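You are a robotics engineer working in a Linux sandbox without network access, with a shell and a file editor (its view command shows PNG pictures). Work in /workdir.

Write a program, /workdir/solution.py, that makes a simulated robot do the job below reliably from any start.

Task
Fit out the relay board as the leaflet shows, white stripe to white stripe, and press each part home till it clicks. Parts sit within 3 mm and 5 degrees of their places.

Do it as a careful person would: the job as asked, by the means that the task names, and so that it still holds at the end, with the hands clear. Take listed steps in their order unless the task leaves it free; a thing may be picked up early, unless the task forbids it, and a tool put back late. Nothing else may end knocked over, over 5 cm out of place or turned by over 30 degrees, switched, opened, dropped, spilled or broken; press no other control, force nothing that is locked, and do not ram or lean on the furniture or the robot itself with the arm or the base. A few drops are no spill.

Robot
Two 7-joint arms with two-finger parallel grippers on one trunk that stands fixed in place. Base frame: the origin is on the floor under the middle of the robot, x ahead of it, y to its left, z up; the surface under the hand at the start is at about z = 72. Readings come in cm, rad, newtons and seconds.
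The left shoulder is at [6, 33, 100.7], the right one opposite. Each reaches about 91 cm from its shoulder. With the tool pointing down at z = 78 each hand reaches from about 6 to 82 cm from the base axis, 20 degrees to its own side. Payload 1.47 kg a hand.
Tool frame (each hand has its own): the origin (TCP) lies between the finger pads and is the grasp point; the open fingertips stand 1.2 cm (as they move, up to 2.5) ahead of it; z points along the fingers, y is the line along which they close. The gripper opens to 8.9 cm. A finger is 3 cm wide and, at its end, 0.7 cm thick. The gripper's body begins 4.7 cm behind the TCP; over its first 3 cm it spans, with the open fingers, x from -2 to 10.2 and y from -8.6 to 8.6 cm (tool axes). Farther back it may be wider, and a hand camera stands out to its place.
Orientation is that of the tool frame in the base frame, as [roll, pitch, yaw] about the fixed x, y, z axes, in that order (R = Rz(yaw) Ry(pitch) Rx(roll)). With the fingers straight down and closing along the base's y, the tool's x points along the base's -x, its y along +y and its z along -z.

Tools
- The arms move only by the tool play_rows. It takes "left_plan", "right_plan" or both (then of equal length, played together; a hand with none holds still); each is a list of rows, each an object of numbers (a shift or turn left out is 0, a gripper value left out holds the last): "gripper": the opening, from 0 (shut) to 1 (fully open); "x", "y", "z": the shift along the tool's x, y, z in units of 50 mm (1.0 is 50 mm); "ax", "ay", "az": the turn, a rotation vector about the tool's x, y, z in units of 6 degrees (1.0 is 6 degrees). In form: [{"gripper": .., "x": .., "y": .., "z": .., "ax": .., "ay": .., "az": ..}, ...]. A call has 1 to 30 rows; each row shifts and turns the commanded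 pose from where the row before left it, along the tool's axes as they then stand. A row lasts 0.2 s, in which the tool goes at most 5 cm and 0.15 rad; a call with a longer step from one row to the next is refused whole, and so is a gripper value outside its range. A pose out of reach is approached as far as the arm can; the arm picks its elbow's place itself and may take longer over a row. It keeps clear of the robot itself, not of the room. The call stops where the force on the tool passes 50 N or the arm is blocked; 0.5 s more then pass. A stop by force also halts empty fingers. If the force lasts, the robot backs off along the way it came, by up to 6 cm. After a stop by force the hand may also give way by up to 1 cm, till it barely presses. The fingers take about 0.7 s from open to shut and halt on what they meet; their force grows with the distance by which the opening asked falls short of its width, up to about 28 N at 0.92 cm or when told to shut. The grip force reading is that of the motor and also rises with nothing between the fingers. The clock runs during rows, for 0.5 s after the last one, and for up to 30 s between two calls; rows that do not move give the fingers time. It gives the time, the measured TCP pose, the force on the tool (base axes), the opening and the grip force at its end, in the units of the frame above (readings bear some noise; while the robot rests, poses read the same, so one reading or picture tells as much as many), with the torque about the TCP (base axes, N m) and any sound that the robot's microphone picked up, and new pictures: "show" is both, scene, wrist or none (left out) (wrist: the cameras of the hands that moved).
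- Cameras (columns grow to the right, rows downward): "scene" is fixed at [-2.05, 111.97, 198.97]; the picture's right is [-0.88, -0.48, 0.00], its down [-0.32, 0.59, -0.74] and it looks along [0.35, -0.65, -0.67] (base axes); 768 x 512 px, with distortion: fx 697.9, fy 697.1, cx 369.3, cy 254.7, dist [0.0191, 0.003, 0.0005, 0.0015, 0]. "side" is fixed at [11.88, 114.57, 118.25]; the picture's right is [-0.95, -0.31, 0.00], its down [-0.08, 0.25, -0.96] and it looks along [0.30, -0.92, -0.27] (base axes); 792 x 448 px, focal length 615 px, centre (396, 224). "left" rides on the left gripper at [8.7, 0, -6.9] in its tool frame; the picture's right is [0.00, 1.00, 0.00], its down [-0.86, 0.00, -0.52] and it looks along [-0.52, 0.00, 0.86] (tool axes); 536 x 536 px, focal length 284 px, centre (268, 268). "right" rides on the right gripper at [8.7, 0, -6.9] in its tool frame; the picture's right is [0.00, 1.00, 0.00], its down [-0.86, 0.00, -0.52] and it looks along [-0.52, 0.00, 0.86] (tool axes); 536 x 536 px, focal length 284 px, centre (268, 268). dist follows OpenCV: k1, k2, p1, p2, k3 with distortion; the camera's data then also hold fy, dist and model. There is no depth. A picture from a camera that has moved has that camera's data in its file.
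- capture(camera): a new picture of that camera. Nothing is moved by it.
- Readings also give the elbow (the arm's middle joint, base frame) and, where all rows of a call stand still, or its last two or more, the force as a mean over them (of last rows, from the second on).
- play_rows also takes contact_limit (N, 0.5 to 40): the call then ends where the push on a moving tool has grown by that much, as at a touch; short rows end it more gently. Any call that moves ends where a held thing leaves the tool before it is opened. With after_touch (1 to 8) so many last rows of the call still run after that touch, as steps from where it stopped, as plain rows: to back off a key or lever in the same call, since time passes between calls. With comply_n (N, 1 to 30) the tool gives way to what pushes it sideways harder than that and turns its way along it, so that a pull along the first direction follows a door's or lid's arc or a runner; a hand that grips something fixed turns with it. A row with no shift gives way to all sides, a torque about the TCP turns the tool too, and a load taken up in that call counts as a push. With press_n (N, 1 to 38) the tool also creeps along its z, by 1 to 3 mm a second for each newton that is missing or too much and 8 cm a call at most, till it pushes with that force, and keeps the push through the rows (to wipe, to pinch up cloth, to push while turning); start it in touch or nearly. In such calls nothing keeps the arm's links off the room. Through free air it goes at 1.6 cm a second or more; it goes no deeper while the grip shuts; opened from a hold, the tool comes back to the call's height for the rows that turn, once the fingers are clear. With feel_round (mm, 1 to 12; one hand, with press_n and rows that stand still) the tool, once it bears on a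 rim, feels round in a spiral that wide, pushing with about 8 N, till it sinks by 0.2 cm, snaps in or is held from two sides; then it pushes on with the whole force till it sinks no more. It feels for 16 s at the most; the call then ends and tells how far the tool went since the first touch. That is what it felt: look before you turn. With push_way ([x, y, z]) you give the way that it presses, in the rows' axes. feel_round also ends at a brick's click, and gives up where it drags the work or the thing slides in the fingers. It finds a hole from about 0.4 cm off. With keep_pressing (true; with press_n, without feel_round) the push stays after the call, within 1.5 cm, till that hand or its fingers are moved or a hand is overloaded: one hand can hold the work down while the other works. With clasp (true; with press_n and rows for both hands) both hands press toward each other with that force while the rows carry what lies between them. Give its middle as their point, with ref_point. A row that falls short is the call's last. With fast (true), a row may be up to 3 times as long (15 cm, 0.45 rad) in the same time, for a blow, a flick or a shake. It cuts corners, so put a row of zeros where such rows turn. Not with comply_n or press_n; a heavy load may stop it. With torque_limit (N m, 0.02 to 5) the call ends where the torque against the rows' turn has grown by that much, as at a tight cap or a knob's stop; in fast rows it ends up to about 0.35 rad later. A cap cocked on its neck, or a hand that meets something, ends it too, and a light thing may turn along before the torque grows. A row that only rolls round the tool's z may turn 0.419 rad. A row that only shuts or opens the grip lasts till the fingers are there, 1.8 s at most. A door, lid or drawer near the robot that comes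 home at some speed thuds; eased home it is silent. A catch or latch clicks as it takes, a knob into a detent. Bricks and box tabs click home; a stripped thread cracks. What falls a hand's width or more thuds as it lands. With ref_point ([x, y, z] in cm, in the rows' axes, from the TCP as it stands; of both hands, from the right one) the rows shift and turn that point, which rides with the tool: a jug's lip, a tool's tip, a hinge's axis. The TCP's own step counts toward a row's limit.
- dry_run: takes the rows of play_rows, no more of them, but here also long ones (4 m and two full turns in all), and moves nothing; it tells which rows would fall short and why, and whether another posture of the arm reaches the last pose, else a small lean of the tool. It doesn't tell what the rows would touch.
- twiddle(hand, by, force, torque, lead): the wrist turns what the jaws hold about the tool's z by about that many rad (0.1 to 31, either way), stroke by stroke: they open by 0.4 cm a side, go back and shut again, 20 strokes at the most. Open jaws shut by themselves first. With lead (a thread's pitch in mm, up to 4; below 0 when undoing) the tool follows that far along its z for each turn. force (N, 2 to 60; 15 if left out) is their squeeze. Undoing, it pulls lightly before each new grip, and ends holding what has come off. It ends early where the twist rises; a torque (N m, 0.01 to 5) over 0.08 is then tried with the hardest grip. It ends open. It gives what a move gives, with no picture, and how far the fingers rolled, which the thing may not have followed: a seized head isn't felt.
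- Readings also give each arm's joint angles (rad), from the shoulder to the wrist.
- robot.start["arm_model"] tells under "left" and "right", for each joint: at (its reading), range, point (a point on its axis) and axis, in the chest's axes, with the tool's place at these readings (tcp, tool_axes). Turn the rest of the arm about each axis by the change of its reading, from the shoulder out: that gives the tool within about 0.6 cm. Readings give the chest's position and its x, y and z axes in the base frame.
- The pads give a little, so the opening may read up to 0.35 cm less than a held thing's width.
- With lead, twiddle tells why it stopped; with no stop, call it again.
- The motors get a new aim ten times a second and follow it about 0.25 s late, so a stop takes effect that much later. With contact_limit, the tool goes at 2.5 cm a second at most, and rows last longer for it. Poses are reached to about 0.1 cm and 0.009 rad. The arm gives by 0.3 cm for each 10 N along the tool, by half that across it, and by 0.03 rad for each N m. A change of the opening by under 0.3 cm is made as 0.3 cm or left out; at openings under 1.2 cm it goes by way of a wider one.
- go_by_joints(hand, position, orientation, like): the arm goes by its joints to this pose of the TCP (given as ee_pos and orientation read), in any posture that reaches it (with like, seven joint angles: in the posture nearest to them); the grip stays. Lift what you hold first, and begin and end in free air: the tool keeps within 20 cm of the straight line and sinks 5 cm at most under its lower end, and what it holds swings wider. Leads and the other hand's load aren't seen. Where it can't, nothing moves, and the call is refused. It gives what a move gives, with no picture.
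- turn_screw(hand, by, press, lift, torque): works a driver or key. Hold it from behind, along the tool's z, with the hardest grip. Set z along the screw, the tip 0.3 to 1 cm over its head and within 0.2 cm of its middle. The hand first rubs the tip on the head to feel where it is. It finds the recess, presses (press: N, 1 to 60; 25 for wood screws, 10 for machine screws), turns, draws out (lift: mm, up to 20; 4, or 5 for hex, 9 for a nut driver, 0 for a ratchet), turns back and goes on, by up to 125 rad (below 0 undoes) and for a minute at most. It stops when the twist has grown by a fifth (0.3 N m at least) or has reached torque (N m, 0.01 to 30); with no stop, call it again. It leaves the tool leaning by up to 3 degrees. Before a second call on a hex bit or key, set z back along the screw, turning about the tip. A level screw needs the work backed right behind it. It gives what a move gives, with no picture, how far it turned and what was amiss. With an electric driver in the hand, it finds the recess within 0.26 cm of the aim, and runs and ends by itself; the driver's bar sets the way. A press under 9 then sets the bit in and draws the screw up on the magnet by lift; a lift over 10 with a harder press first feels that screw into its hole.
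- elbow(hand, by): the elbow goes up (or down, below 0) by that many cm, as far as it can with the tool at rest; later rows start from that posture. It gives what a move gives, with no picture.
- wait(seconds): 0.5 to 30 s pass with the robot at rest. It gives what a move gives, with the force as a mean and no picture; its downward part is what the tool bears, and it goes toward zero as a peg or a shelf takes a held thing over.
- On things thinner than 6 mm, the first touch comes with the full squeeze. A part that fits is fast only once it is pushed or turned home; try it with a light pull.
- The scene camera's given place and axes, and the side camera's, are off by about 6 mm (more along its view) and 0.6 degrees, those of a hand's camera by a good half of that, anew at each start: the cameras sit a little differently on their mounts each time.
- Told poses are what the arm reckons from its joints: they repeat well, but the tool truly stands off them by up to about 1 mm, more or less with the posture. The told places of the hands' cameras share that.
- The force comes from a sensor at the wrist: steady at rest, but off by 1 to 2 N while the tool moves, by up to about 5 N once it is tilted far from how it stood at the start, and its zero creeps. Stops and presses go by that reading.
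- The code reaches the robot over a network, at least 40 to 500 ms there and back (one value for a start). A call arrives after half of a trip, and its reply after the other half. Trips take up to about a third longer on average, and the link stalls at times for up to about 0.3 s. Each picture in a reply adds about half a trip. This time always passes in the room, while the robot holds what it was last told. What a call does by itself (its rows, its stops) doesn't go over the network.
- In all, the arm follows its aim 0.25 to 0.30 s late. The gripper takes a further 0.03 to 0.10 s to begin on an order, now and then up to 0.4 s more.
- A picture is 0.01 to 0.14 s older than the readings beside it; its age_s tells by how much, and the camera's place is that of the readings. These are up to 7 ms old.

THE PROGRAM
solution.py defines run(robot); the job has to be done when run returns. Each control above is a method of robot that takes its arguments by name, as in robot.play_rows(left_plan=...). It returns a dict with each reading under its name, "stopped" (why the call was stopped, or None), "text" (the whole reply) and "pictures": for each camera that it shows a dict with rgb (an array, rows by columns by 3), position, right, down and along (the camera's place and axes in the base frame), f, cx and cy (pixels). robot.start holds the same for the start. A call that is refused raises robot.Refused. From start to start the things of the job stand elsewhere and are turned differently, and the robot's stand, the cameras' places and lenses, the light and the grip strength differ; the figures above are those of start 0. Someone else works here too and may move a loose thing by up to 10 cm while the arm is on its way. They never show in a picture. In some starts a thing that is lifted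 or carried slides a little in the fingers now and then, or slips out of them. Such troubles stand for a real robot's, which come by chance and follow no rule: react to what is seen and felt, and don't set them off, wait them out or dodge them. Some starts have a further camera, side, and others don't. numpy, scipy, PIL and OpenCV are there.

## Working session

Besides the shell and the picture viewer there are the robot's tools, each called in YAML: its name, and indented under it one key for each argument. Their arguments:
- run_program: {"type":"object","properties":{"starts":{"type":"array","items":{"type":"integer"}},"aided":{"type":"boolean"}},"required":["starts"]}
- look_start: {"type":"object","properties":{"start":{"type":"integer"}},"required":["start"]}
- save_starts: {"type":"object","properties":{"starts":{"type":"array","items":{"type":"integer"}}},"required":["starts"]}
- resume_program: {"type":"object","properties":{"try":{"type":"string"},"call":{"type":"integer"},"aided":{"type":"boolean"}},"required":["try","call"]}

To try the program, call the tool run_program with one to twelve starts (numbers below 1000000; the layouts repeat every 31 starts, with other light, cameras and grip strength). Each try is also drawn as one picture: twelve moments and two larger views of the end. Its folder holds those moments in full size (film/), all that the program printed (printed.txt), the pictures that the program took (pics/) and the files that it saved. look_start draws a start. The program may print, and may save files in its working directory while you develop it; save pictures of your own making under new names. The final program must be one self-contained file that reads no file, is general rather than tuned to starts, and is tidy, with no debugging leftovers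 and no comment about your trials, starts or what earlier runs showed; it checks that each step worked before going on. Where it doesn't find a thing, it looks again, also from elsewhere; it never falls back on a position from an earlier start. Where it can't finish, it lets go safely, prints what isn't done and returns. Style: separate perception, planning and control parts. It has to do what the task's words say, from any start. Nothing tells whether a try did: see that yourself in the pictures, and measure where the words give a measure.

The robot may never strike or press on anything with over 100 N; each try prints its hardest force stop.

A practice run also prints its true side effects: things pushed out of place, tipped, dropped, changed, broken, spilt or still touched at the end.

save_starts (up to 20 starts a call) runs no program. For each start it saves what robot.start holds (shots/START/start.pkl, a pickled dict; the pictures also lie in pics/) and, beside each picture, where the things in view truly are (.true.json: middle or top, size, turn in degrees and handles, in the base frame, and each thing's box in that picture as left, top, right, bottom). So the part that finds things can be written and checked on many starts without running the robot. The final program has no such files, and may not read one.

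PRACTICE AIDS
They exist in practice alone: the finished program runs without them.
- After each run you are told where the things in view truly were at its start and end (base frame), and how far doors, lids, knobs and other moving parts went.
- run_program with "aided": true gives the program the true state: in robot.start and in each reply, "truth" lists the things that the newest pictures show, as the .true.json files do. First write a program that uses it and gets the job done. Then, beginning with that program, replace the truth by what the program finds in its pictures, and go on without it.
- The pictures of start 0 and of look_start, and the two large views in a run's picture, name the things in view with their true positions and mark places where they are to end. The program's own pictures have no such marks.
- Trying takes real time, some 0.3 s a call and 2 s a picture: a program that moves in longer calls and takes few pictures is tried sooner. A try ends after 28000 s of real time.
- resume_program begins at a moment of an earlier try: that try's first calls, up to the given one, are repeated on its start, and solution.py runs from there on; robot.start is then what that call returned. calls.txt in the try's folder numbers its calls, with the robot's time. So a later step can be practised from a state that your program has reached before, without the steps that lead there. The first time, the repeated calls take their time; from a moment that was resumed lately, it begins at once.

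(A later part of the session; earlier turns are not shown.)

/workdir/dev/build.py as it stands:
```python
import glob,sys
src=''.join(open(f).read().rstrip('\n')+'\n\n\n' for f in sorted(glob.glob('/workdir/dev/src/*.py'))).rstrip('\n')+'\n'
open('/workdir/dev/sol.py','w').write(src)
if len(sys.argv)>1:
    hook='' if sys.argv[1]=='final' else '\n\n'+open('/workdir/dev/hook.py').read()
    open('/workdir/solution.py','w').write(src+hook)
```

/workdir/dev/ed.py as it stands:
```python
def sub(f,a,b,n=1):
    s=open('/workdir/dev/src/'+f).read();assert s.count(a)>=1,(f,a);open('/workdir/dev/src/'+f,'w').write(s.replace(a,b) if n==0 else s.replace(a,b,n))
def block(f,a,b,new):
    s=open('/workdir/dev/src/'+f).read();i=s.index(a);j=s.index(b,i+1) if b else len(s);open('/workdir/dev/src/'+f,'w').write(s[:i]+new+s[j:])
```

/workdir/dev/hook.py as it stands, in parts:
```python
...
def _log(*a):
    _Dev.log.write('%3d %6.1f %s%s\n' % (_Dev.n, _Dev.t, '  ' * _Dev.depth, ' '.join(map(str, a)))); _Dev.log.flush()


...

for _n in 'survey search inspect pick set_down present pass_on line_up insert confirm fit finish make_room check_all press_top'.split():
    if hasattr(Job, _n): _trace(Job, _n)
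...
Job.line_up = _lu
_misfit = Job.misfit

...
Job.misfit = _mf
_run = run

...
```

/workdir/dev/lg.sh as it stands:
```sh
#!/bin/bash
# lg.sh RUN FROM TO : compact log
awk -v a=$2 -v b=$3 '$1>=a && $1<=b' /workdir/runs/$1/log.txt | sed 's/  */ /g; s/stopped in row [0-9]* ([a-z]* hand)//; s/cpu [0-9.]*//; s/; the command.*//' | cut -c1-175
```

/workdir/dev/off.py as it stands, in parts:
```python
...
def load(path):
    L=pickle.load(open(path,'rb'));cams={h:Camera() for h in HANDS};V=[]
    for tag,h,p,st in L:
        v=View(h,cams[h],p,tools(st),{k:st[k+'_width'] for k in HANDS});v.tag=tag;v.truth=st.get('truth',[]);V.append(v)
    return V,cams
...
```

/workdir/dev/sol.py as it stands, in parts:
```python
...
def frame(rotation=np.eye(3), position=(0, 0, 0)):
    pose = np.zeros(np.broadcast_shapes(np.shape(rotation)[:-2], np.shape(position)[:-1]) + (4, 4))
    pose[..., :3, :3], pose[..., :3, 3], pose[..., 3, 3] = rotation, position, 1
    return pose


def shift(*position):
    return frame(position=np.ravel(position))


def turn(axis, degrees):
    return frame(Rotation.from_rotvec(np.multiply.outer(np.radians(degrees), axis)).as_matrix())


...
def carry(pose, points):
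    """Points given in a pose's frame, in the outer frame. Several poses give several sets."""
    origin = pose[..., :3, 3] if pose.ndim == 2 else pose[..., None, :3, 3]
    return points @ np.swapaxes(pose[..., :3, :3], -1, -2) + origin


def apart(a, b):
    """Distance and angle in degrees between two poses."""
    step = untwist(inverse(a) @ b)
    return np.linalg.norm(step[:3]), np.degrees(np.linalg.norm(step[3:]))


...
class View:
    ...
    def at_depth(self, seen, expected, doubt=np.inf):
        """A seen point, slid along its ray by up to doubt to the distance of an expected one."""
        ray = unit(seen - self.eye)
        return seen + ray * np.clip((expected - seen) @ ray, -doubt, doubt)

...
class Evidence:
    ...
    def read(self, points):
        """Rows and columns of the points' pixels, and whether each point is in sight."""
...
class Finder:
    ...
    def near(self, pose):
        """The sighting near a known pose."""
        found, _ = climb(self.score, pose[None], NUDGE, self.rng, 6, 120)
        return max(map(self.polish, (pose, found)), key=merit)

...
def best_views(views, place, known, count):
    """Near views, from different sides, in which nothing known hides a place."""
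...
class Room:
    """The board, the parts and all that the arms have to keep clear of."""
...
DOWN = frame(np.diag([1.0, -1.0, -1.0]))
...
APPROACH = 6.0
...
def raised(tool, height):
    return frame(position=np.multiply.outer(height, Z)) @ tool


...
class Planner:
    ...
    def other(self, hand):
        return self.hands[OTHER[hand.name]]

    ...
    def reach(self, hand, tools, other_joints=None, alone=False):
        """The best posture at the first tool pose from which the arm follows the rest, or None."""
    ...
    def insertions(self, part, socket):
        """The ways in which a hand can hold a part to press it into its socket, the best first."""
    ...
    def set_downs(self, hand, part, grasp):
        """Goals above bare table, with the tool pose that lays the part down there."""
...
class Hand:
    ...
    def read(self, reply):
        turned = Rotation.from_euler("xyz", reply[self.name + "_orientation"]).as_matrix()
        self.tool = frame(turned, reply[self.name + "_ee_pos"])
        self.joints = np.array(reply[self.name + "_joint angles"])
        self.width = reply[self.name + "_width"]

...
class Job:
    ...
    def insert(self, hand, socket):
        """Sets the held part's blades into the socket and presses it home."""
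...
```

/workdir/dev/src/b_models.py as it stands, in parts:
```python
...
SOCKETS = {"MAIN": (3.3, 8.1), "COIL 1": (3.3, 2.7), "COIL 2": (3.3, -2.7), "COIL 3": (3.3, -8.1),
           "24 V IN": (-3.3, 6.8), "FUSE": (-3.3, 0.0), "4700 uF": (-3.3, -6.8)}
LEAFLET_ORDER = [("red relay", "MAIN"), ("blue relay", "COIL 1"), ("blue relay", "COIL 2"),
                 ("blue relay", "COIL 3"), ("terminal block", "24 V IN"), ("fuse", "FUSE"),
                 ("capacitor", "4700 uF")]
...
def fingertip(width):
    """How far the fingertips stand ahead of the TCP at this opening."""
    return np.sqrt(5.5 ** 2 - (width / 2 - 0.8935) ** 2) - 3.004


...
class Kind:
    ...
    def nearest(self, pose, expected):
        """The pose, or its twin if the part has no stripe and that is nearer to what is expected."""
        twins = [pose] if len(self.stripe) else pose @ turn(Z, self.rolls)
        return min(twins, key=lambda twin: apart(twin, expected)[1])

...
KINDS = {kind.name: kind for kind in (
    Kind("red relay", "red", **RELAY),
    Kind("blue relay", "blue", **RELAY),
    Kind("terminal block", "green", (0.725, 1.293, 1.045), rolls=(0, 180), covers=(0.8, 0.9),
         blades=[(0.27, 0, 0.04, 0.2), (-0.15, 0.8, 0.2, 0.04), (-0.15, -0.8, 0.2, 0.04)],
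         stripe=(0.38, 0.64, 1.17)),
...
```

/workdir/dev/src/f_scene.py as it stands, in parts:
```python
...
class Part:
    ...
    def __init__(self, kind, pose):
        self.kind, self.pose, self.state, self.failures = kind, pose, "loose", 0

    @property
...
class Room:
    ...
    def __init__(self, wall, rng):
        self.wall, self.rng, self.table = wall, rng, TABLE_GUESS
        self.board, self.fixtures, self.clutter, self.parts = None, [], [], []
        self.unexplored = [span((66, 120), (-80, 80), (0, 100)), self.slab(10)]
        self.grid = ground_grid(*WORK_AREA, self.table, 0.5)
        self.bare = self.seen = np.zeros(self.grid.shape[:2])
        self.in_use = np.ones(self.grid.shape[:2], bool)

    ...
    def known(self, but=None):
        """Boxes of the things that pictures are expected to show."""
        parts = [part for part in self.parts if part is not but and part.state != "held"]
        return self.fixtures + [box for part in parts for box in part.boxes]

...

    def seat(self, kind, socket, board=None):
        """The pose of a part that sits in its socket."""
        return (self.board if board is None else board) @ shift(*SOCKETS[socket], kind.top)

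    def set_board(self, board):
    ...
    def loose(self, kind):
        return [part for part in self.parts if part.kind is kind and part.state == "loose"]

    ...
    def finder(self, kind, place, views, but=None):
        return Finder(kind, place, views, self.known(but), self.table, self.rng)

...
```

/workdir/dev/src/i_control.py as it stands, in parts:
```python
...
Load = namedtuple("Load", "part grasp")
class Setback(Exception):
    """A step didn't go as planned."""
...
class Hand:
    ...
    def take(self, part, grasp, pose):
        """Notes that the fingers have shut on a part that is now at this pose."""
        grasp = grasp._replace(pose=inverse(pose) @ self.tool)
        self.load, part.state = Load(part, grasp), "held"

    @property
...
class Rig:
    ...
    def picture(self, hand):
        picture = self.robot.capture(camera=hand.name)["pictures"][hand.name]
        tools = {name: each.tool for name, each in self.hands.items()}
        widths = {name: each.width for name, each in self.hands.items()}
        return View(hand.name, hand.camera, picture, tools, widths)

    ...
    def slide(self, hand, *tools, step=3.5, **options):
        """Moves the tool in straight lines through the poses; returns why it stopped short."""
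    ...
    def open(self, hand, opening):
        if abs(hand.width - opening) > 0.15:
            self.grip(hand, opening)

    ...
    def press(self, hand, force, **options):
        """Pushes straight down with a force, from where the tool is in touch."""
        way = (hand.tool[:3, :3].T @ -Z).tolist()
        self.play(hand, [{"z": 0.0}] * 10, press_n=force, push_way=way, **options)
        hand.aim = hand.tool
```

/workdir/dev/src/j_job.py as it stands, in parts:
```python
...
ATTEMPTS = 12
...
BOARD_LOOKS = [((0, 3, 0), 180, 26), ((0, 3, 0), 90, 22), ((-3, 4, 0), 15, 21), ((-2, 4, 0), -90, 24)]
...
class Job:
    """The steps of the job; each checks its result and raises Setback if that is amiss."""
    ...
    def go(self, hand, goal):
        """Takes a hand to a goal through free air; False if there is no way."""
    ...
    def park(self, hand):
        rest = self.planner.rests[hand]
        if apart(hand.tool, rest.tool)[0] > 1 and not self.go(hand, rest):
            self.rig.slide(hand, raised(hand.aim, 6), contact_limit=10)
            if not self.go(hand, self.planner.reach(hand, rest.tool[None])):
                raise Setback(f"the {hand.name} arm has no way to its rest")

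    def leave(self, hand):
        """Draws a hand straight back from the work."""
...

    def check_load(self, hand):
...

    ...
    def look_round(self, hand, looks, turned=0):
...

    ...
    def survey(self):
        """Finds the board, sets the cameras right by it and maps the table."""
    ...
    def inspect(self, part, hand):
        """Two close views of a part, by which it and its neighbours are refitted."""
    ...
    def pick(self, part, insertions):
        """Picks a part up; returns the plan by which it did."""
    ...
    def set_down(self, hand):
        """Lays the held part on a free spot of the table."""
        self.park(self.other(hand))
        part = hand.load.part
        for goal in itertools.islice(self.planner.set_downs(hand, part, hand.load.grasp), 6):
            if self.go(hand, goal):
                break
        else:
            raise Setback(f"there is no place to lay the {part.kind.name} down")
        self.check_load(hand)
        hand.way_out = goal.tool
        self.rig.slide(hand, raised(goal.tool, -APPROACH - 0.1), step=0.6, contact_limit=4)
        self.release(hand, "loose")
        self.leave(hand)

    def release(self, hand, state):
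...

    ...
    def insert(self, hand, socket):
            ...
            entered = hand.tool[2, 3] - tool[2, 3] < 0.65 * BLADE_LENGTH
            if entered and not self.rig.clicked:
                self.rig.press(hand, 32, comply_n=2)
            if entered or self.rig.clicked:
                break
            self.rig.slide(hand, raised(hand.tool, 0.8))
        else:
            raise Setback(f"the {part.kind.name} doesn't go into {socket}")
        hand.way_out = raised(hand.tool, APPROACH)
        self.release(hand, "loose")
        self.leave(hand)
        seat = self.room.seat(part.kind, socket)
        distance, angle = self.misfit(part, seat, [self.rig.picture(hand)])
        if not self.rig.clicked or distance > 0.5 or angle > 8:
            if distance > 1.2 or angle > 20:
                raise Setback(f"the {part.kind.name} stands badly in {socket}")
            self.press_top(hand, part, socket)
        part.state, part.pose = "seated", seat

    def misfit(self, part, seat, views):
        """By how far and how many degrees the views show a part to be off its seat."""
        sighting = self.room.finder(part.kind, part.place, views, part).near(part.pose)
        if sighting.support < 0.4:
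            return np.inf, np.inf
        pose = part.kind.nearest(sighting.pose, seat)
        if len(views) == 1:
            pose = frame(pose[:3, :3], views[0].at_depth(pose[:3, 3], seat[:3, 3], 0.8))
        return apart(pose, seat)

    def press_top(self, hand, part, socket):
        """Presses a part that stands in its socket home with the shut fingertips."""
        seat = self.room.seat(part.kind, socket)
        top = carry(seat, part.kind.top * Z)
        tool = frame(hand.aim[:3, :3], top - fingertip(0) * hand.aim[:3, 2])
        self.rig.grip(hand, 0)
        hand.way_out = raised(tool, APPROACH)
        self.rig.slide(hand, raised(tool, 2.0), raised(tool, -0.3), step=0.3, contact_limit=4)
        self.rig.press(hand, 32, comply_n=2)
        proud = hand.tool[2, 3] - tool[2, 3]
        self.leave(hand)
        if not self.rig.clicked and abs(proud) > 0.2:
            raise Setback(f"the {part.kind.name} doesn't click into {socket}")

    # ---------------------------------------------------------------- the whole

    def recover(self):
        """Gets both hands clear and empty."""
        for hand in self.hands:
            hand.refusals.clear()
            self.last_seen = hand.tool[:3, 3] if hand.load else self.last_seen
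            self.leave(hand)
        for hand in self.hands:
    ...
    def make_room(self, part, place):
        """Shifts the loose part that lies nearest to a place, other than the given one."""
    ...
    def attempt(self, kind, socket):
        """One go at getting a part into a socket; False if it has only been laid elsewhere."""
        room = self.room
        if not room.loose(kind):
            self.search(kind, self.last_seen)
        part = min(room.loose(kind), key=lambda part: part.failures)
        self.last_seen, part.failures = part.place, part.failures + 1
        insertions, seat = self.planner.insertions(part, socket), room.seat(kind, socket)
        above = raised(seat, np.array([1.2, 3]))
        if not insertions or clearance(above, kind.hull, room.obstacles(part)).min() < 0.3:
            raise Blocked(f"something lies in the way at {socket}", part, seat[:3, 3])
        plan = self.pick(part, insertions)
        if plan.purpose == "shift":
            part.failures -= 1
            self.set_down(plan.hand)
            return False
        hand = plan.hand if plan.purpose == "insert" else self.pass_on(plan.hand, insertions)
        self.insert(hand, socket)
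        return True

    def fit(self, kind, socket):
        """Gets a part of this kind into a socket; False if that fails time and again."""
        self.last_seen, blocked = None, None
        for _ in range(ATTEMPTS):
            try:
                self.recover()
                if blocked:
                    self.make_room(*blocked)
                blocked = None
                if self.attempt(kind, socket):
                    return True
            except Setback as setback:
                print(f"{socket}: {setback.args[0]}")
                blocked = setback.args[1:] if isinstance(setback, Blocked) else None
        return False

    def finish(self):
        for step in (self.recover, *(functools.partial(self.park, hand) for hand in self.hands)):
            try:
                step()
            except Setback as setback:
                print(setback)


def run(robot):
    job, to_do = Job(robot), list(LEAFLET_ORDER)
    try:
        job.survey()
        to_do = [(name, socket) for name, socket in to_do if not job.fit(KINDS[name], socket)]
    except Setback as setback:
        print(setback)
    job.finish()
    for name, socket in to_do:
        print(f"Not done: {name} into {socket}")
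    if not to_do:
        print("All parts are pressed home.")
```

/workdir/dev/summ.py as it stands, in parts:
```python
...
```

View /workdir/runs/017_start1/film.png

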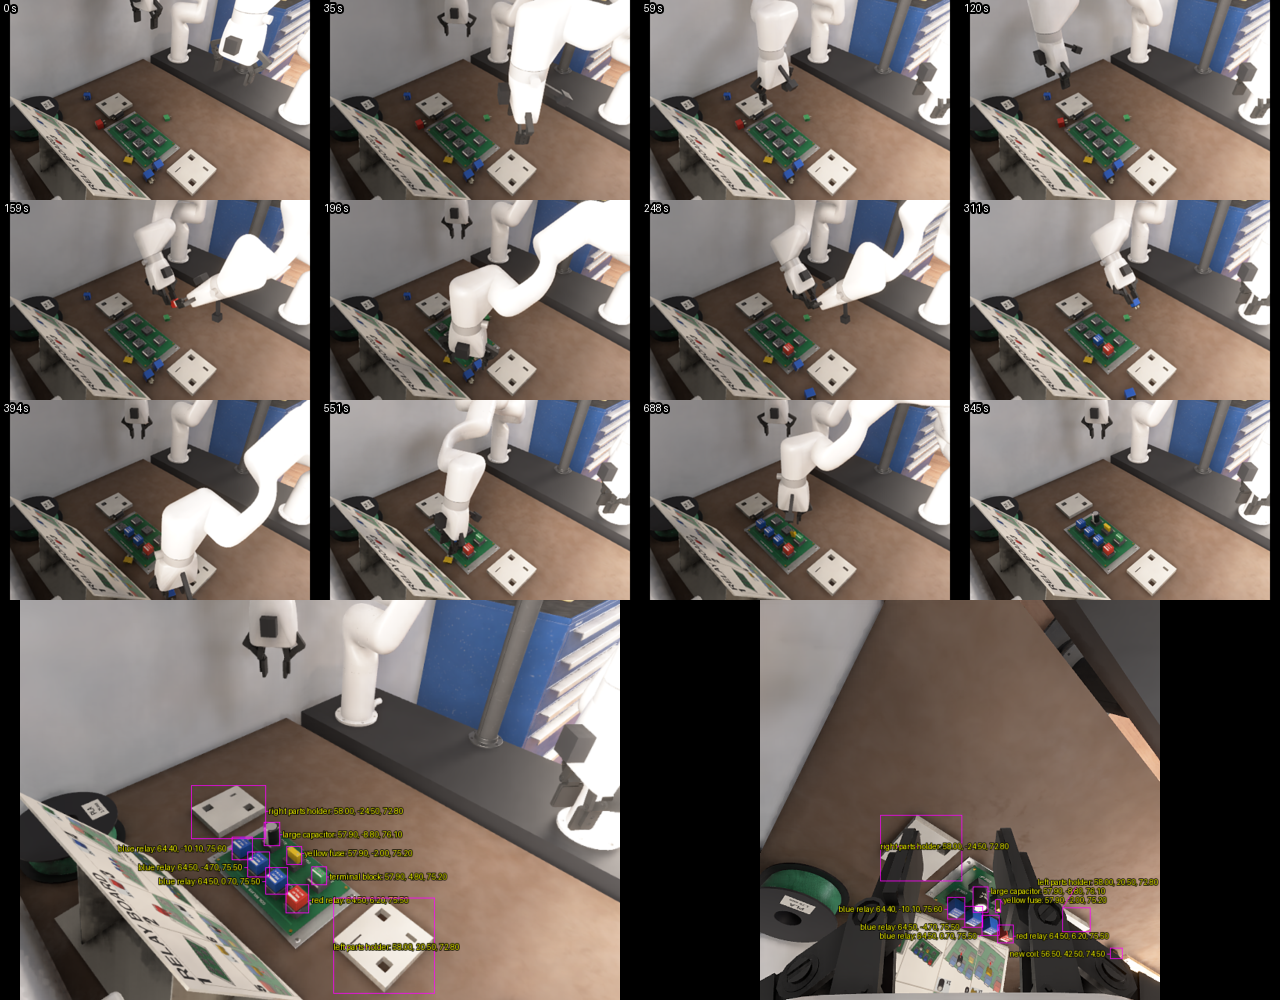

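```bash
cd /workdir/dev; ./lg.sh 017_start1 262 335; python summ.py 017
```

```text
262 584.3 near fuse 2v [42.23 0.12 72.53] fill [1.31 0.88] sup 0.88 stripe 1.00 err [-0.03 -0.06 0.01] dyaw 91 tilt 88.1 (true 86)
262 584.3 anyhow fuse 2v [42.23 0.12 72.53] fill [1.31 0.88] sup 0.88 stripe 1.00 err [-0.03 -0.06 0.01] dyaw 91 tilt 88.1 (true 86)
262 584.3 < inspect 
263 587.9 . go_b l [35.95 32.99 98.02] F [-0. 0. -0.] w 8.88 dq 0.00 
264 589.0 . play r [ 36. -33.02 97.98] F [ 0. 0. -0.] w 4.13 
265 591.5 . go_b r [43.5 0.05 80.75] F [-0. 0. -0.] w 4.13 dq 0.00 
267 594.9 . play r [43.76 0.02 74.8 ] F [-0. 0. -0.] w 4.13 {'contact_limit': 6} 
268 595.9 . play r [43.77 0.04 74.81] F [-0. 0. -0.] w 2.89 
269 597.4 . play r [43.85 0.04 76.36] F [ 0. 0. -0.] w 2.89 {'contact_limit': 12} 
270 598.4 . play r [43.77 -0.04 81.81] F [-0. -0. -0.] w 2.89 
270 598.4 < pick Pick(right pass slant 3 spare 1.20) 
270 598.4 > pass_on right 
270 598.4 > present right 
271 601.1 . go_b r [44.99 -2.68 82.33] F [ 0. 0. -1.] w 2.89 dq 0.06 
272 603.3 . go_b l [44.91 5.6 88.67] F [-1. 0. -0.] w 8.88 dq 0.02 
272 603.3 < present Pass(roll 90 lean 0) 
274 603.3 near fuse 2v [44.98 0.01 81.92] fill [-0.08 0.84] sup 0.70 stripe 1.00 err [-0.03 -0.04 -0.01] dyaw 91 tilt 39.6 (true 38)
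274 603.3 load moved [ 0.01 0.02 -0.05] [ 0.73 -0.12 -0. ] err [-0.02 -0.08 0.02] dyaw 91 tilt 39.8 (true 38)
275 605.5 . play l [44.93 5.64 88.73] F [-1. 0. -0.] w 2.48 
276 608.6 . play l [44.99 1.73 84.08] F [-0. 0. -0.] w 2.48 {'contact_limit': 6} 
277 609.9 . play l [44.96 1.76 84.04] F [-1. 0. -0.] w 1.16 
278 611.0 . play r [45.04 -2.7 82.31] F [-0. 0. -0.] w 4.0 
279 612.0 . play r [44.96 -6.96 86.52] F [ 0. 0. -1.] w 4.0 
279 612.0 < pass_on left 
279 612.0 > insert left FUSE
280 614.5 . go_b r [ 36.01 -33.01 98.04] F [ 0. 0. -0.] w 4.0 dq 0.02 
281 616.8 . go_b l [57.89 -1.9 84.51] F [-1. -0. -0.] w 1.16 dq 0.02 
281 616.8 > line_up left FUSE
282 618.6 . play l [57.86 -1.9 81.23] F [-1. 0. -0.] w 0.0 {'contact_limit': 6} : the held thing left the tool
282 618.6 < SETBACK line_up something is in the way above FUSE
282 618.6 < SETBACK insert something is in the way above FUSE
283 619.5 . play l [57.79 -1.9 84.48] F [-1. 0. -0.] w 0.0 
283 619.5 > search fuse 
284 621.8 . go_b l [35.96 33.01 98. ] F [-0. 0. -0.] w 0.0 dq 0.01 
285 623.0 . play r [ 36.03 -33. 98.02] F [ 0. 0. -0.] w 8.88 
286 629.3 . go_b r [56.76 -1.91 94.45] F [ 0. 0. -0.] w 8.88 dq 0.04 
288 634.7 . go_b r [58.66 -2.67 94.47] F [ 0. -0. -0.] w 8.88 dq 0.02 
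289 634.7 near capacitor 2v [ 60.62 -17.13 73.55] fill [0.39 0.51] sup 0.72 stripe 0.68 err [-0.23 0.23 0.06] dyaw 90 tilt 91.4 (true 90)
289 634.7 anyhow fuse 2v [57.68 1.87 74.86] fill [1.02 0.9 ] sup 0.51 stripe 1.00 err [ 0.03 0.74 -0. ] dyaw 32 tilt 170.4 (true 146)
289 634.7 < search 
289 634.7 > pick fuse@[57.68 1.87 74.86] 
289 634.7 > inspect fuse@[57.68 1.87 74.86] right
290 637.8 . go_b r [57.58 2.08 83.82] F [ 0. 1. -0.] w 8.88 dq 0.03 
292 644.0 . go_b r [57.86 1.89 83.84] F [0. 0. 0.] w 8.88 dq 0.05 
293 644.0 near fuse 2v [57.7 1.83 74.86] fill [0.84 0.95] sup 0.40 stripe 1.00 err [0.04 0.68 0.01] dyaw 37 tilt 173.5 (true 146)
293 644.0 anyhow fuse 2v [57.63 1.77 74.76] fill [0.89 0.92] sup 0.45 stripe 1.00 err [-0.12 0.49 -0.1 ] dyaw -150 tilt 170.0 (true 146)
293 644.0 anyhow fuse 2v [57.61 1.8 74.61] fill [0.9 0.9] sup 0.42 stripe 1.00 err [-0.14 0.53 -0.24] dyaw -146 tilt 171.5 (true 146)
293 644.0 < SETBACK inspect the fuse isn't where it was
293 644.0 < SETBACK pick the fuse isn't where it was
293 644.0 > search fuse 
294 652.1 . go_b r [ 36.01 -32.98 98.02] F [ 0. 0. -0.] w 8.88 dq 0.01 
295 653.8 . play l [35.96 32.99 97.99] F [-0. 0. -0.] w 8.88 
296 660.4 . go_b l [56.58 1.83 94.47] F [-1. 0. -0.] w 8.88 dq 0.07 
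298 666.1 . go_b l [58.22 2.89 94.46] F [-0. -0. -0.] w 8.88 dq 0.04 
299 666.1 near capacitor 2v [ 60.76 -17.28 73.52] fill [0.44 0.41] sup 0.78 stripe 0.83 err [-0.1 0.08 0.04] dyaw 90 tilt 91.4 (true 90)
299 666.1 anyhow fuse 2v [57.77 1.44 75.15] fill [0.87 0.89] sup 0.56 stripe 1.00 err [0.06 0.29 0.3 ] dyaw -10 tilt 174.8 (true 146)
299 666.1 anyhow fuse 2v [ 54.89 -13.08 72.11] fill [-0.25 -0.18] sup 0.39 stripe 1.00 err [ -3.08 -14.6 -2.93] dyaw -142 tilt 131.4 (true 146)
299 666.1 < search 
299 666.1 > pick fuse@[57.77 1.44 75.15] 
299 666.1 > inspect fuse@[57.77 1.44 75.15] left
300 671.2 . go_b l [57.56 1.52 84.1 ] F [-0. -0. 0.] w 8.88 dq 0.02 
302 674.2 . go_b l [57.88 1.61 84.15] F [-0. -0. -0.] w 8.88 dq 0.01 
303 674.2 near fuse 2v [57.72 1.51 74.91] fill [0.93 0.89] sup 0.39 stripe 1.00 err [-0.01 0.37 0.06] dyaw -27 tilt 173.1 (true 146)
303 674.2 anyhow fuse 2v [57.76 1.7 75.14] fill [0.91 0.95] sup 0.48 stripe 1.00 err [0.05 0.34 0.26] dyaw -179 tilt 162.8 (true 146)
303 674.2 anyhow fuse 2v [57.75 1.5 74.96] fill [1. 1.] sup 0.72 stripe 1.00 err [ 0.05 -0.01 0.01] dyaw 179 tilt 144.9 (true 146)
303 674.2 < SETBACK inspect the fuse isn't where it was
303 674.2 < SETBACK pick the fuse isn't where it was
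303 674.2 > pick fuse@[57.75 1.5 74.96] 
303 674.2 > inspect fuse@[57.75 1.5 74.96] left
304 682.5 . go_b l [57.91 1.35 83.97] F [-0. 0. 0.] w 8.88 dq 0.00 
306 685.5 . go_b l [57.57 1.42 83.97] F [-1. -0. -0.] w 8.88 dq 0.04 
307 685.5 near fuse 2v [57.77 1.52 74.94] fill [0.88 0.9 ] sup 0.73 stripe 1.00 err [ 0.06 0. -0.02] dyaw -180 tilt 144.6 (true 146)
307 685.5 anyhow fuse 2v [57.75 1.53 75.26] fill [0.89 0.91] sup 0.43 stripe 1.00 err [0.05 0.34 0.41] dyaw -0 tilt 179.4 (true 146)
307 685.5 < inspect 
308 688.2 . play l [57.55 1.42 83.94] F [-1. -0. -0.] w 2.35 
309 692.5 . go_b l [57.89 4.42 82.58] F [-1. 0. -0.] w 2.35 dq 0.06 
311 695.8 . play l [57.73 0.92 77.57] F [-1. 0. -1.] w 2.35 {'contact_limit': 6} 
312 696.8 . play l [57.73 0.93 77.56] F [-1. 0. -0.] w 0.92 
313 698.3 . play l [57.75 0.93 79.01] F [-1. 0. -0.] w 0.92 {'contact_limit': 12} 
314 699.4 . play l [57.72 1. 84.45] F [-1. -0. -1.] w 0.92 
314 699.4 < pick Pick(left pass slant 35 spare 1.20) 
314 699.4 > pass_on left 
314 699.4 > present left 
315 704.5 . go_b l [44.98 2.74 81.9 ] F [-0. -0. -0.] w 0.92 dq 0.01 
316 710.9 . go_b r [45.02 -7.82 85.72] F [ 0. 0. -1.] w 8.88 dq 0.02 
316 710.9 < present Pass(roll 90 lean 0) 
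318 710.9 near fuse 2v [44.94 0.04 82.09] fill [0.52 0.05] sup 0.69 stripe 1.00 err [-0.04 0.04 -0.03] dyaw 2 tilt 66.2 (true 66)
318 710.9 load moved [-0.06 0.08 -0.05] [ 1.24 -1.67 -0.09] err [-0.05 0.1 -0.09] dyaw 2 tilt 66.4 (true 66)
319 713.1 . play r [45.02 -7.83 85.72] F [ 0. 0. -0.] w 2.48 
320 716.2 . play r [44.9 -2.31 83.11] F [ 0. 0. -1.] w 2.48 {'contact_limit': 6} 
321 717.2 . play r [44.93 -2.32 83.12] F [ 1. 0. -1.] w 1.16 
322 718.3 . play l [44.97 2.74 81.91] F [-0. -0. -0.] w 2.0 
323 719.4 . play l [44.94 7.03 86.18] F [-1. 0. -0.] w 2.0 
323 719.4 < pass_on right 
323 719.4 > insert right FUSE
324 722.0 . go_b l [35.93 32.99 97.98] F [-1. -0. -0.] w 2.0 dq 0.00 
325 724.9 . go_b r [52.96 -5.45 89.41] F [-0. -0. -1.] w 1.16 dq 0.01 
326 726.1 . go_b r [57.9 -1.96 84.44] F [ 0. -0. -0.] w 1.16 dq 0.00 
326 726.1 > line_up right FUSE
327 728.4 . play r [57.86 -1.95 80.2 ] F [ 0. -0. -0.] w 1.16 {'contact_limit': 6} 
328 728.4 near fuse 1v [57.73 -1.94 77.57] fill [0.16] sup 0.61 stripe 1.00 err [-0.06 0.07 0.02] dyaw -88 tilt 1.3 (true 2)
328 728.4 load moved [-0.14 0.01 -0.01] [ 0.53 -1.24 -0.03] err [-0.07 0.03 -0.01] dyaw -90 tilt 1.3 (true 2)
328 728.4 < line_up 
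328 728.4 seat [57.82 -1.9 75.67] moved [-0.03 0.1 -0.07] toolz 78.33
329 729.6 . play r [57.99 -1.85 79.97] F [ 0. -0. -0.] w 1.16 
330 731.5 . play r [58.06 -1.87 79.28] F [ 1. -0. -0.] w 1.11 {'contact_limit': 3.5} : the force on the tool changed by as much as was asked; the 
331 734.8 . play r [58.1 -1.89 78.36] F [ 0. -1. 0.] w 1.11 {'press_n': 24, 'feel_round': 3.5} : it sank and bears again, or is held from two sides; the co the right tool went
332 735.8 . play r [58.11 -1.89 78.36] F [ 0. -0. -1.] w 2.24 
333 736.9 . play r [58.11 -1.95 84.26] F [-0. -0. -1.] w 2.19 
334 736.9 near fuse 1v [57.89 -1.8 75.89] fill [0.45] sup 0.83 stripe 1.00 err [0.01 0.18 0.14] dyaw -90 tilt 2.4 (true 1)
334 736.9 misfit [0.1 2.46]
334 736.9 < insert 
334 736.9 < fit 
334 736.9 > fit capacitor 4700 uF
334 736.9 > pick capacitor@[ 60.76 -17.28 73.52] 
334 736.9 > inspect capacitor@[ 60.76 -17.28 73.52] right
335 743.1 . play r [58.14 -1.94 84.28] F [ 0. -0. -0.] w 8.88 
017_start1 | MAIN l: 1.26 f(2,27)0.16* | COIL1 l: 1.17 f(8,14)0.11* | COIL2 r: 0.92 f(1,-2)0.14* | COIL3 r: 0.93 f(-1,7)0.47 p0.03* | 24VIN l: 0.99 f(-3,-1)0.16 p-0.05* | FUSE l: | FUSE r: 0.95 f(3,-2)0.03* | 4700u r: 0.92 f(4,0)0.05*
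017_start3 | MAIN l: 0.97 f(10,0)0.15* | COIL1 r: 0.77 f(4,-2)-0.01* | COIL2 r: 0.94 f(2,2)0.16* | COIL3 r: 0.84 f(1,-2)0.07* | 24VIN l: 0.43 f(-13,1)0.08* | FUSE l: 1.18 f(-9,7)-0.30* | 4700u r: 1.01 f(1,3)0.11*
017_start6 | MAIN l: 0.85 f(11,1)0.06* | COIL1 r: 0.73 f(3,-2)0.02* | COIL2 r: 0.77 f(3,-4)0.32 p-0.04* | COIL3 r: 0.75 f(-3,5)0.04* | 24VIN r: 0.71 f(1,-1)0.20 p0.06* | FUSE r: 0.92 f(4,2)0.00* | 4700u l: 1.20 f(5,-3)0.16*
017_start10 | MAIN l: 0.83 f(5,-2)0.05* | COIL1 r: 0.69 f(4,1)-0.05* | COIL2 r: 0.82 f(2,-6)0.06* | COIL3 r: 0.87 f(0,-8)0.07* | 24VIN r: 0.24 f(9,4)0.10* | FUSE l: 0.84 f(4,1)-0.07* | 4700u r: 1.13 f(4,1)0.12*
```

```bash
cd /workdir/dev; ./lg.sh 017_start3 200 222 | grep -v "> \|< inspect"; echo ...; ./lg.sh 017_start3 252 296 | grep -v "> \|< inspect"
```

```text
200 505.9 . go_b l [35.95 33.01 97.99] F [ 0. -0. 0.] w 2.6 dq 0.00 
201 507.5 . play r [ 35.99 -32.99 97.99] F [ 0. -0. -0.] w 8.88 
202 514.1 . go_b r [71.37 -7.43 81.67] F [ 0. -0. -0.] w 8.88 dq 0.04 
204 518.9 . go_b r [71.06 -7.39 81.53] F [ 0. -0. -0.] w 8.88 dq 0.00 
205 518.9 near fuse 2v [71.23 -7.22 72.58] fill [1.24 1.28] sup 0.82 stripe 1.00 err [-0.11 -0.05 0.06] dyaw 90 tilt 87.9 (true 86)
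205 518.9 anyhow fuse 2v [71.23 -7.22 72.58] fill [1.24 1.28] sup 0.82 stripe 1.00 err [-0.11 -0.05 0.06] dyaw 90 tilt 87.9 (true 86)
206 523.9 . play r [71.05 -7.38 81.55] F [ 0. -0. -0.] w 4.48 
207 527.8 . go_b r [72.27 -8.04 80.65] F [ 0. -1. -0.] w 4.48 dq 0.03 
209 532.0 . play r [72.27 -8. 74.68] F [-0. -0. 0.] w 4.48 {'contact_limit': 6} 
210 533.6 . play r [72.25 -8.01 74.67] F [-0. -1. -0.] w 3.32 
211 535.2 . play r [72.2 -8.02 76.07] F [-0. -0. -1.] w 3.32 {'contact_limit': 12} 
212 536.7 . play r [72.24 -8.02 81.69] F [ 0. -0. -0.] w 3.32 
212 536.7 < pick Pick(right shift slant 0 spare 1.20) 
213 543.2 . go_b r [45.04 1.27 80.72] F [-0. -0. -0.] w 0.0 dq 0.11 stopped (right hand): the held thing left the tool
213 543.2 < SETBACK set_down the fuse slipped out of the right hand
214 545.5 . go_b r [ 35.97 -33.02 98.07] F [-0. -0. 0.] w 0.0 dq 0.01 
215 547.2 . play l [35.95 33.02 97.98] F [ 0. -0. 0.] w 8.88 
216 554.0 . go_b l [43.95 1.23 94.44] F [ 0. -0. 0.] w 8.88 dq 0.02 
218 560.5 . go_b l [49.12 -0.57 94. ] F [ 0. -0. -0.] w 8.88 dq 0.01 
219 560.5 anyhow fuse 2v [50.29 1.41 72.47] fill [1.12 1.24] sup 0.80 stripe 1.00 err [ 0.03 -0.11 -0.02] dyaw 90 tilt 90.6 (true 86)
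219 560.5 < search 
220 565.2 . go_b l [35.94 32.99 97.95] F [-0. -0. 0.] w 8.88 dq 0.01 
221 567.1 . play r [ 36. -33.03 98. ] F [-0. -0. -0.] w 8.88 
222 574.1 . go_b r [50.5 1.6 81.51] F [-0. -1. -0.] w 8.88 dq 0.01 
...
252 638.8 near fuse 1v [57.81 -2.03 75.87] fill [0.8] sup 0.77 stripe 1.00 err [-0.11 -0.04 0.12] dyaw -90 tilt 2.5 (true 0)
252 638.8 misfit [0.05 2.49]
252 638.8 < insert 
252 638.8 < fit 
253 650.8 . go_b l [35.99 33.02 98.01] F [ 0. -0. 0.] w 4.08 dq 0.01 
254 652.3 . play r [ 36. -33. 98.] F [-0. -0. -0.] w 8.88 
255 655.7 . go_b r [ 63.05 -16.98 82.59] F [-0. -0. -0.] w 8.88 dq 0.01 
257 663.5 . go_b r [ 63.15 -17.27 82.57] F [-0. -0. 0.] w 8.88 dq 0.07 
258 663.5 near capacitor 2v [ 62.96 -16.95 73.46] fill [0.52 0.41] sup 0.70 stripe 0.64 err [-0.1 -0.03 -0.04] dyaw 90 tilt 90.2 (true 90)
258 663.5 anyhow capacitor 2v [ 62.95 -16.96 73.48] fill [0.52 0.44] sup 0.70 stripe 0.65 err [-0.1 -0.03 -0.02] dyaw 90 tilt 90.2 (true 90)
259 670.0 . play r [ 63.15 -17.27 82.56] F [-0. -0. -0.] w 6.28 
260 675.0 . go_b r [ 63.28 -18.96 80.85] F [-0. -0. 0.] w 6.28 dq 0.02 
262 679.3 . play r [ 63.43 -17.44 75.03] F [-0. -0. 0.] w 6.28 {'contact_limit': 6} 
263 681.2 . play r [ 63.44 -17.43 75.06] F [-0. -0. 0.] w 5.08 
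264 683.2 . play r [ 63.42 -17.45 76.67] F [-0. -0. 0.] w 4.0 {'contact_limit': 12} : the held thing left the tool
265 684.6 . play r [ 63.42 -17.45 76.67] F [-0. -0. -0.] w 5.08 
265 684.6 < SETBACK pick the capacitor is caught on something
266 686.2 . play r [ 63.21 -18.87 80.92] F [-0. -0. 0.] w 5.08 
267 689.0 . play r [ 63.22 -18.86 80.9 ] F [-0. -0. -0.] w 8.88 
268 691.6 . go_b r [ 63.13 -16.9 84.09] F [-0. -0. 0.] w 8.88 dq 0.01 
270 698.7 . go_b r [ 63.1 -17.2 84.11] F [-0. -0. 0.] w 8.88 dq 0.01 
271 698.7 near capacitor 2v [ 63.32 -17.21 73.59] fill [0.58 0.54] sup 0.59 stripe 0.54 err [-0.13 0.03 0.11] dyaw 88 tilt 92.5 (true 90)
271 698.7 anyhow capacitor 2v [ 63.37 -17.23 73.46] fill [0.59 0.56] sup 0.73 stripe 0.66 err [-0.09 -0. -0.03] dyaw 90 tilt 90.6 (true 90)
272 706.4 . play r [ 63.08 -17.18 84.09] F [-0. -0. -0.] w 6.28 
273 712.0 . go_b r [ 63.93 -17.29 81.27] F [-0. -0. -0.] w 6.28 dq 0.01 
275 716.2 . play r [ 63.96 -17.3 75.31] F [-0. -0. 0.] w 6.28 {'contact_limit': 6} 
276 718.5 . play r [ 63.95 -17.31 75.36] F [-0. -0. 0.] w 5.08 
277 720.2 . play r [ 63.99 -17.29 76.88] F [-0. -0. -0.] w 5.08 {'contact_limit': 12} 
278 721.8 . play r [ 63.88 -17.27 82.36] F [-0. -0. -0.] w 5.08 
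278 721.8 < pick Pick(right shift slant 0 spare 1.20) 
279 723.5 . go_b r [55.2 -7.39 86.69] F [-0. -0. -1.] w 5.08 dq 0.01 
280 725.1 . go_b r [44.54 0.08 81.35] F [-1. -0. -0.] w 5.08 dq 0.00 
281 728.9 . play r [44.7 0.05 75.39] F [-0. -0. 0.] w 5.08 {'contact_limit': 4} : the force on the tool changed by as much as was asked; the 
282 730.3 . play r [44.7 0.05 75.39] F [-0. -0. 0.] w 6.2 
283 731.7 . play r [44.51 0.03 81.27] F [-0. -0. -0.] w 6.2 
283 731.7 < set_down 
284 734.5 . play r [44.55 0.04 81.27] F [-0. -0. -0.] w 8.88 
285 736.8 . go_b r [44.29 0.14 82.55] F [-0. -0. -0.] w 8.88 dq 0.02 
287 743.6 . go_b r [44.29 -0.18 82.49] F [-0. -0. 0.] w 8.88 dq 0.08 
288 743.6 near capacitor 2v [44.04 0.03 73.42] fill [0.63 0.64] sup 0.69 stripe 0.75 err [-0.11 -0.07 -0.09] dyaw 90 tilt 89.9 (true 90)
288 743.6 anyhow capacitor 2v [44.04 0.03 73.42] fill [0.63 0.65] sup 0.69 stripe 0.75 err [-0.11 -0.07 -0.08] dyaw 90 tilt 89.9 (true 90)
289 751.3 . go_b r [ 35.95 -33.04 97.97] F [-0. -0. -0.] w 8.88 dq 0.01 
290 754.8 . go_b l [45.55 0.49 80.82] F [ 0. -0. 0.] w 4.08 dq 0.03 
292 759.1 . play l [45.53 0.13 74.86] F [ 0. -1. 0.] w 4.08 {'contact_limit': 6} 
293 760.5 . play l [45.52 0.14 74.87] F [ 0. -1. 0.] w 2.96 
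294 762.3 . play l [45.5 0.14 76.35] F [ 1. -1. -0.] w 2.96 {'contact_limit': 12} 
295 763.7 . play l [45.5 0.16 81.75] F [ 0. 0. -0.] w 2.96 
295 763.7 < pick Pick(left pass slant 4 spare 1.20) 
296 766.6 . go_b l [45.01 2.13 81.99] F [ 0. -2. -0.] w 2.96 dq 0.07 
```

```bash
cd /workdir/dev; cat ed.py; cat > e1.py <<'EOF'
from ed import *
block('j_job.py', '        hand.way_out = raised(hand.tool, APPROACH)\n        self.release(hand, "loose")\n        self.leave(hand)\n        seat = self.room.seat', '    # ---------------------------------------------------------------- the whole', '''        hand.way_out = raised(hand.tool, APPROACH)
        self.release(hand, "loose")
        self.leave(hand)
        if not self.rig.clicked:
            raise Setback(f"the {part.kind.name} didn't click into {socket}")
        if not self.room.looks_home(part, socket, [self.rig.picture(hand)]):
            raise Setback(f"the {part.kind.name} doesn't look home in {socket}")
        self.room.note_seated(part, socket)

    def press_top(self, part, socket, insertion):
        """Presses a part that stands in its socket home with the shut fingertips."""
        hand, kind, part.pressed = insertion.hand, part.kind, True
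        tool = self.room.seat(kind, socket) @ shift(0, 0, kind.top) @ turn(Z, insertion.roll) @ DOWN
        tools = raised(tool, fingertip(0) + np.array([APPROACH, 2, 0]))
        self.park(self.other(hand))
        self.rig.open(hand, 0)
        if not self.go(hand, self.planner.reach(hand, tools)):
            raise Setback(f"there is no way to {socket}")
        hand.way_out, self.rig.clicked = tools[0], False
        self.rig.slide(hand, tools[1], raised(tools[2], -0.4), step=0.3, contact_limit=4)
        self.rig.press(hand, 32, comply_n=2)
        proud = hand.tool[2, 3] - tools[2, 2, 3]
        self.leave(hand)
        if not self.rig.clicked and abs(proud) > 0.2:
            raise Setback(f"the {kind.name} doesn't go home in {socket}")
        self.room.note_seated(part, socket)

''')
sub('j_job.py', '''        part = min(room.loose(kind), key=lambda part: part.failures)
''', '''        part = min(room.loose(kind), key=lambda part: (not room.stands_in(part, socket), part.failures))
''')
sub('j_job.py', '''        plan = self.pick(part, insertions)
''', '''        if room.stands_in(part, socket) and not part.pressed:
            self.inspect(part, insertions[0].hand)
            if room.stands_in(part, socket):
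                self.press_top(part, socket, insertions[0])
                return True
        plan = self.pick(part, insertions)
''')
sub('j_job.py', '''        for goal in itertools.islice(self.planner.set_downs(hand, part, hand.load.grasp), 6):
            if self.go(hand, goal):
                break
        else:
            raise Setback(f"there is no place to lay the {part.kind.name} down")
        self.check_load(hand)
        hand.way_out = goal.tool
        self.rig.slide(hand, raised(goal.tool, -APPROACH - 0.1), step=0.6, contact_limit=4)
''', '''        for goal in itertools.islice(self.planner.set_downs(hand, part, hand.load.grasp), 6):
            if self.go(hand, goal):
                break
        self.check_load(hand)
        hand.way_out = hand.aim
        height = carry(hand.load_pose, part.kind.corners)[:, 2].min() - self.room.table
        self.rig.slide(hand, raised(hand.aim, -height - 0.2), step=0.6, contact_limit=4)
''')
sub('j_job.py', '''        """Lays the held part on a free spot of the table."""''', '''        """Lays the held part on a free spot of the table, or else on what is right below."""''')
block('j_job.py', '    def fit(self, kind, socket):', None, '''    def fit(self, kind, socket):
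        """Gets a part of this kind into a socket, in several attempts if need be."""
        self.last_seen, blocked = None, None
        for _ in range(ATTEMPTS):
            try:
                self.recover()
                if blocked:
                    self.make_room(*blocked)
                blocked = None
                if self.attempt(kind, socket):
                    return
            except Setback as setback:
                print(f"{socket}: {setback.args[0]}")
                blocked = setback.args[1:] if isinstance(setback, Blocked) else None

    def check_board(self):
        """Looks the board over; a part that doesn't look home counts as loose again."""
        room = self.room
        self.recover()
        views = [view for hand in self.hands for view in self.look_round(hand, BOARD_LOOKS[::2])]
        for socket, part in list(room.seated.items()):
            chosen = best_views(views, part.place, room.known(part), 3)
            if chosen and not room.looks_home(part, socket, chosen):
                print(f"{socket}: the {part.kind.name} doesn't look home")
                room.seated.pop(socket).state = "loose"

    def fit_rest(self):
        for name, socket in LEAFLET_ORDER:
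            if socket not in self.room.seated:
                self.fit(KINDS[name], socket)

    def finish(self):
        for step in (self.recover, *(functools.partial(self.park, hand) for hand in self.hands)):
            try:
                step()
            except Setback as setback:
                print(setback)


def run(robot):
    job = Job(robot)
    try:
        job.survey()
        job.fit_rest()
        job.check_board()
        job.fit_rest()
    except Setback as setback:
        print(setback)
    job.finish()
    for name, socket in LEAFLET_ORDER:
        if socket not in job.room.seated:
            print(f"Not done: {name} into {socket}")
    if len(job.room.seated) == len(LEAFLET_ORDER):
        print("All parts are pressed home.")
''')
sub('f_scene.py', '''        self.kind, self.pose, self.state, self.failures = kind, pose, "loose", 0
''', '''        self.kind, self.pose, self.state = kind, pose, "loose"
        self.failures, self.pressed = 0, False
''')
sub('f_scene.py', '''        self.board, self.fixtures, self.clutter, self.parts = None, [], [], []
''', '''        self.board, self.fixtures, self.clutter = None, [], []
        self.parts, self.seated = [], {}
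''')
sub('f_scene.py', '''    def seat(self, kind, socket, board=None):
        """The pose of a part that sits in its socket."""
        return (self.board if board is None else board) @ shift(*SOCKETS[socket], kind.top)
''', '''    def seat(self, kind, socket):
        """The pose of a part that sits in its socket."""
        return self.board @ shift(*SOCKETS[socket], kind.top)

    def note_seated(self, part, socket):
        part.state, part.pose, self.seated[socket] = "seated", self.seat(part.kind, socket), part

    def stands_in(self, part, socket):
        """Whether a part stands in a socket the right way round, be it home or not."""
        seat = self.seat(part.kind, socket)
        distance, angle = apart(part.kind.nearest(part.pose, seat), seat)
        return distance < 1.0 and (abs(part.pose[2, 2]) > 0.95 if part.kind.round else angle < 15)

    def looks_home(self, part, socket, views):
        """Whether the views show a part on its seat."""
        seat = self.seat(part.kind, socket)
        sighting = self.finder(part.kind, part.place, views, part).near(part.pose)
        pose = part.kind.nearest(sighting.pose, seat)
        if len(views) == 1:
            pose = frame(pose[:3, :3], views[0].at_depth(pose[:3, 3], seat[:3, 3], 0.8))
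        distance, angle = apart(pose, seat)
        return sighting.support > 0.4 and distance < 0.45 and angle < 8
''')
sub('i_control.py', '''        self.load, part.state = Load(part, grasp), "held"
''', '''        self.load, part.state, part.pressed = Load(part, grasp), "held", False
''')
EOF
python e1.py; grep -n "seat(" src/*.py | head -20
```

```text
def sub(f,a,b,n=1):
    s=open('/workdir/dev/src/'+f).read();assert s.count(a)>=1,(f,a);open('/workdir/dev/src/'+f,'w').write(s.replace(a,b) if n==0 else s.replace(a,b,n))
def block(f,a,b,new):
    s=open('/workdir/dev/src/'+f).read();i=s.index(a);j=s.index(b,i+1) if b else len(s);open('/workdir/dev/src/'+f,'w').write(s[:i]+new+s[j:])
src/f_scene.py:46:    def seat(self, kind, socket):
src/f_scene.py:51:        part.state, part.pose, self.seated[socket] = "seated", self.seat(part.kind, socket), part
src/f_scene.py:55:        seat = self.seat(part.kind, socket)
src/f_scene.py:61:        seat = self.seat(part.kind, socket)
src/h_plan.py:253:        seat, found = self.room.seat(kind, socket), []
src/j_job.py:274:        seat = self.room.seat(kind, socket)
src/j_job.py:290:        tools = raised(self.room.seat(part.kind, socket) @ grasp.pose, np.array([APPROACH, 2, -0.3]))
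src/j_job.py:326:        tool = self.room.seat(kind, socket) @ shift(0, 0, kind.top) @ turn(Z, insertion.roll) @ DOWN
src/j_job.py:372:        insertions, seat = self.planner.insertions(part, socket), room.seat(kind, socket)
```

```bash
cd /workdir/dev; python - <<'EOF'
s=open('hook.py').read()
i=s.index('_misfit = Job.misfit'); j=s.index('_run = run')
s=s[:i]+'''_looks_home = Room.looks_home
_FORCE = True


def _lh(self, part, socket, views):
    r = _looks_home(self, part, socket, views); _log('  looks_home', socket, r)
    return r and not (_FORCE and len(views) > 1)


Room.looks_home = _lh
'''+s[j:]
s=s.replace('check_all','check_board')
open('hook.py','w').write(s)
EOF
python build.py dev; python -c "
import sys; sys.path.insert(0,'/workdir'); import solution"
```

```text
(no output)
```

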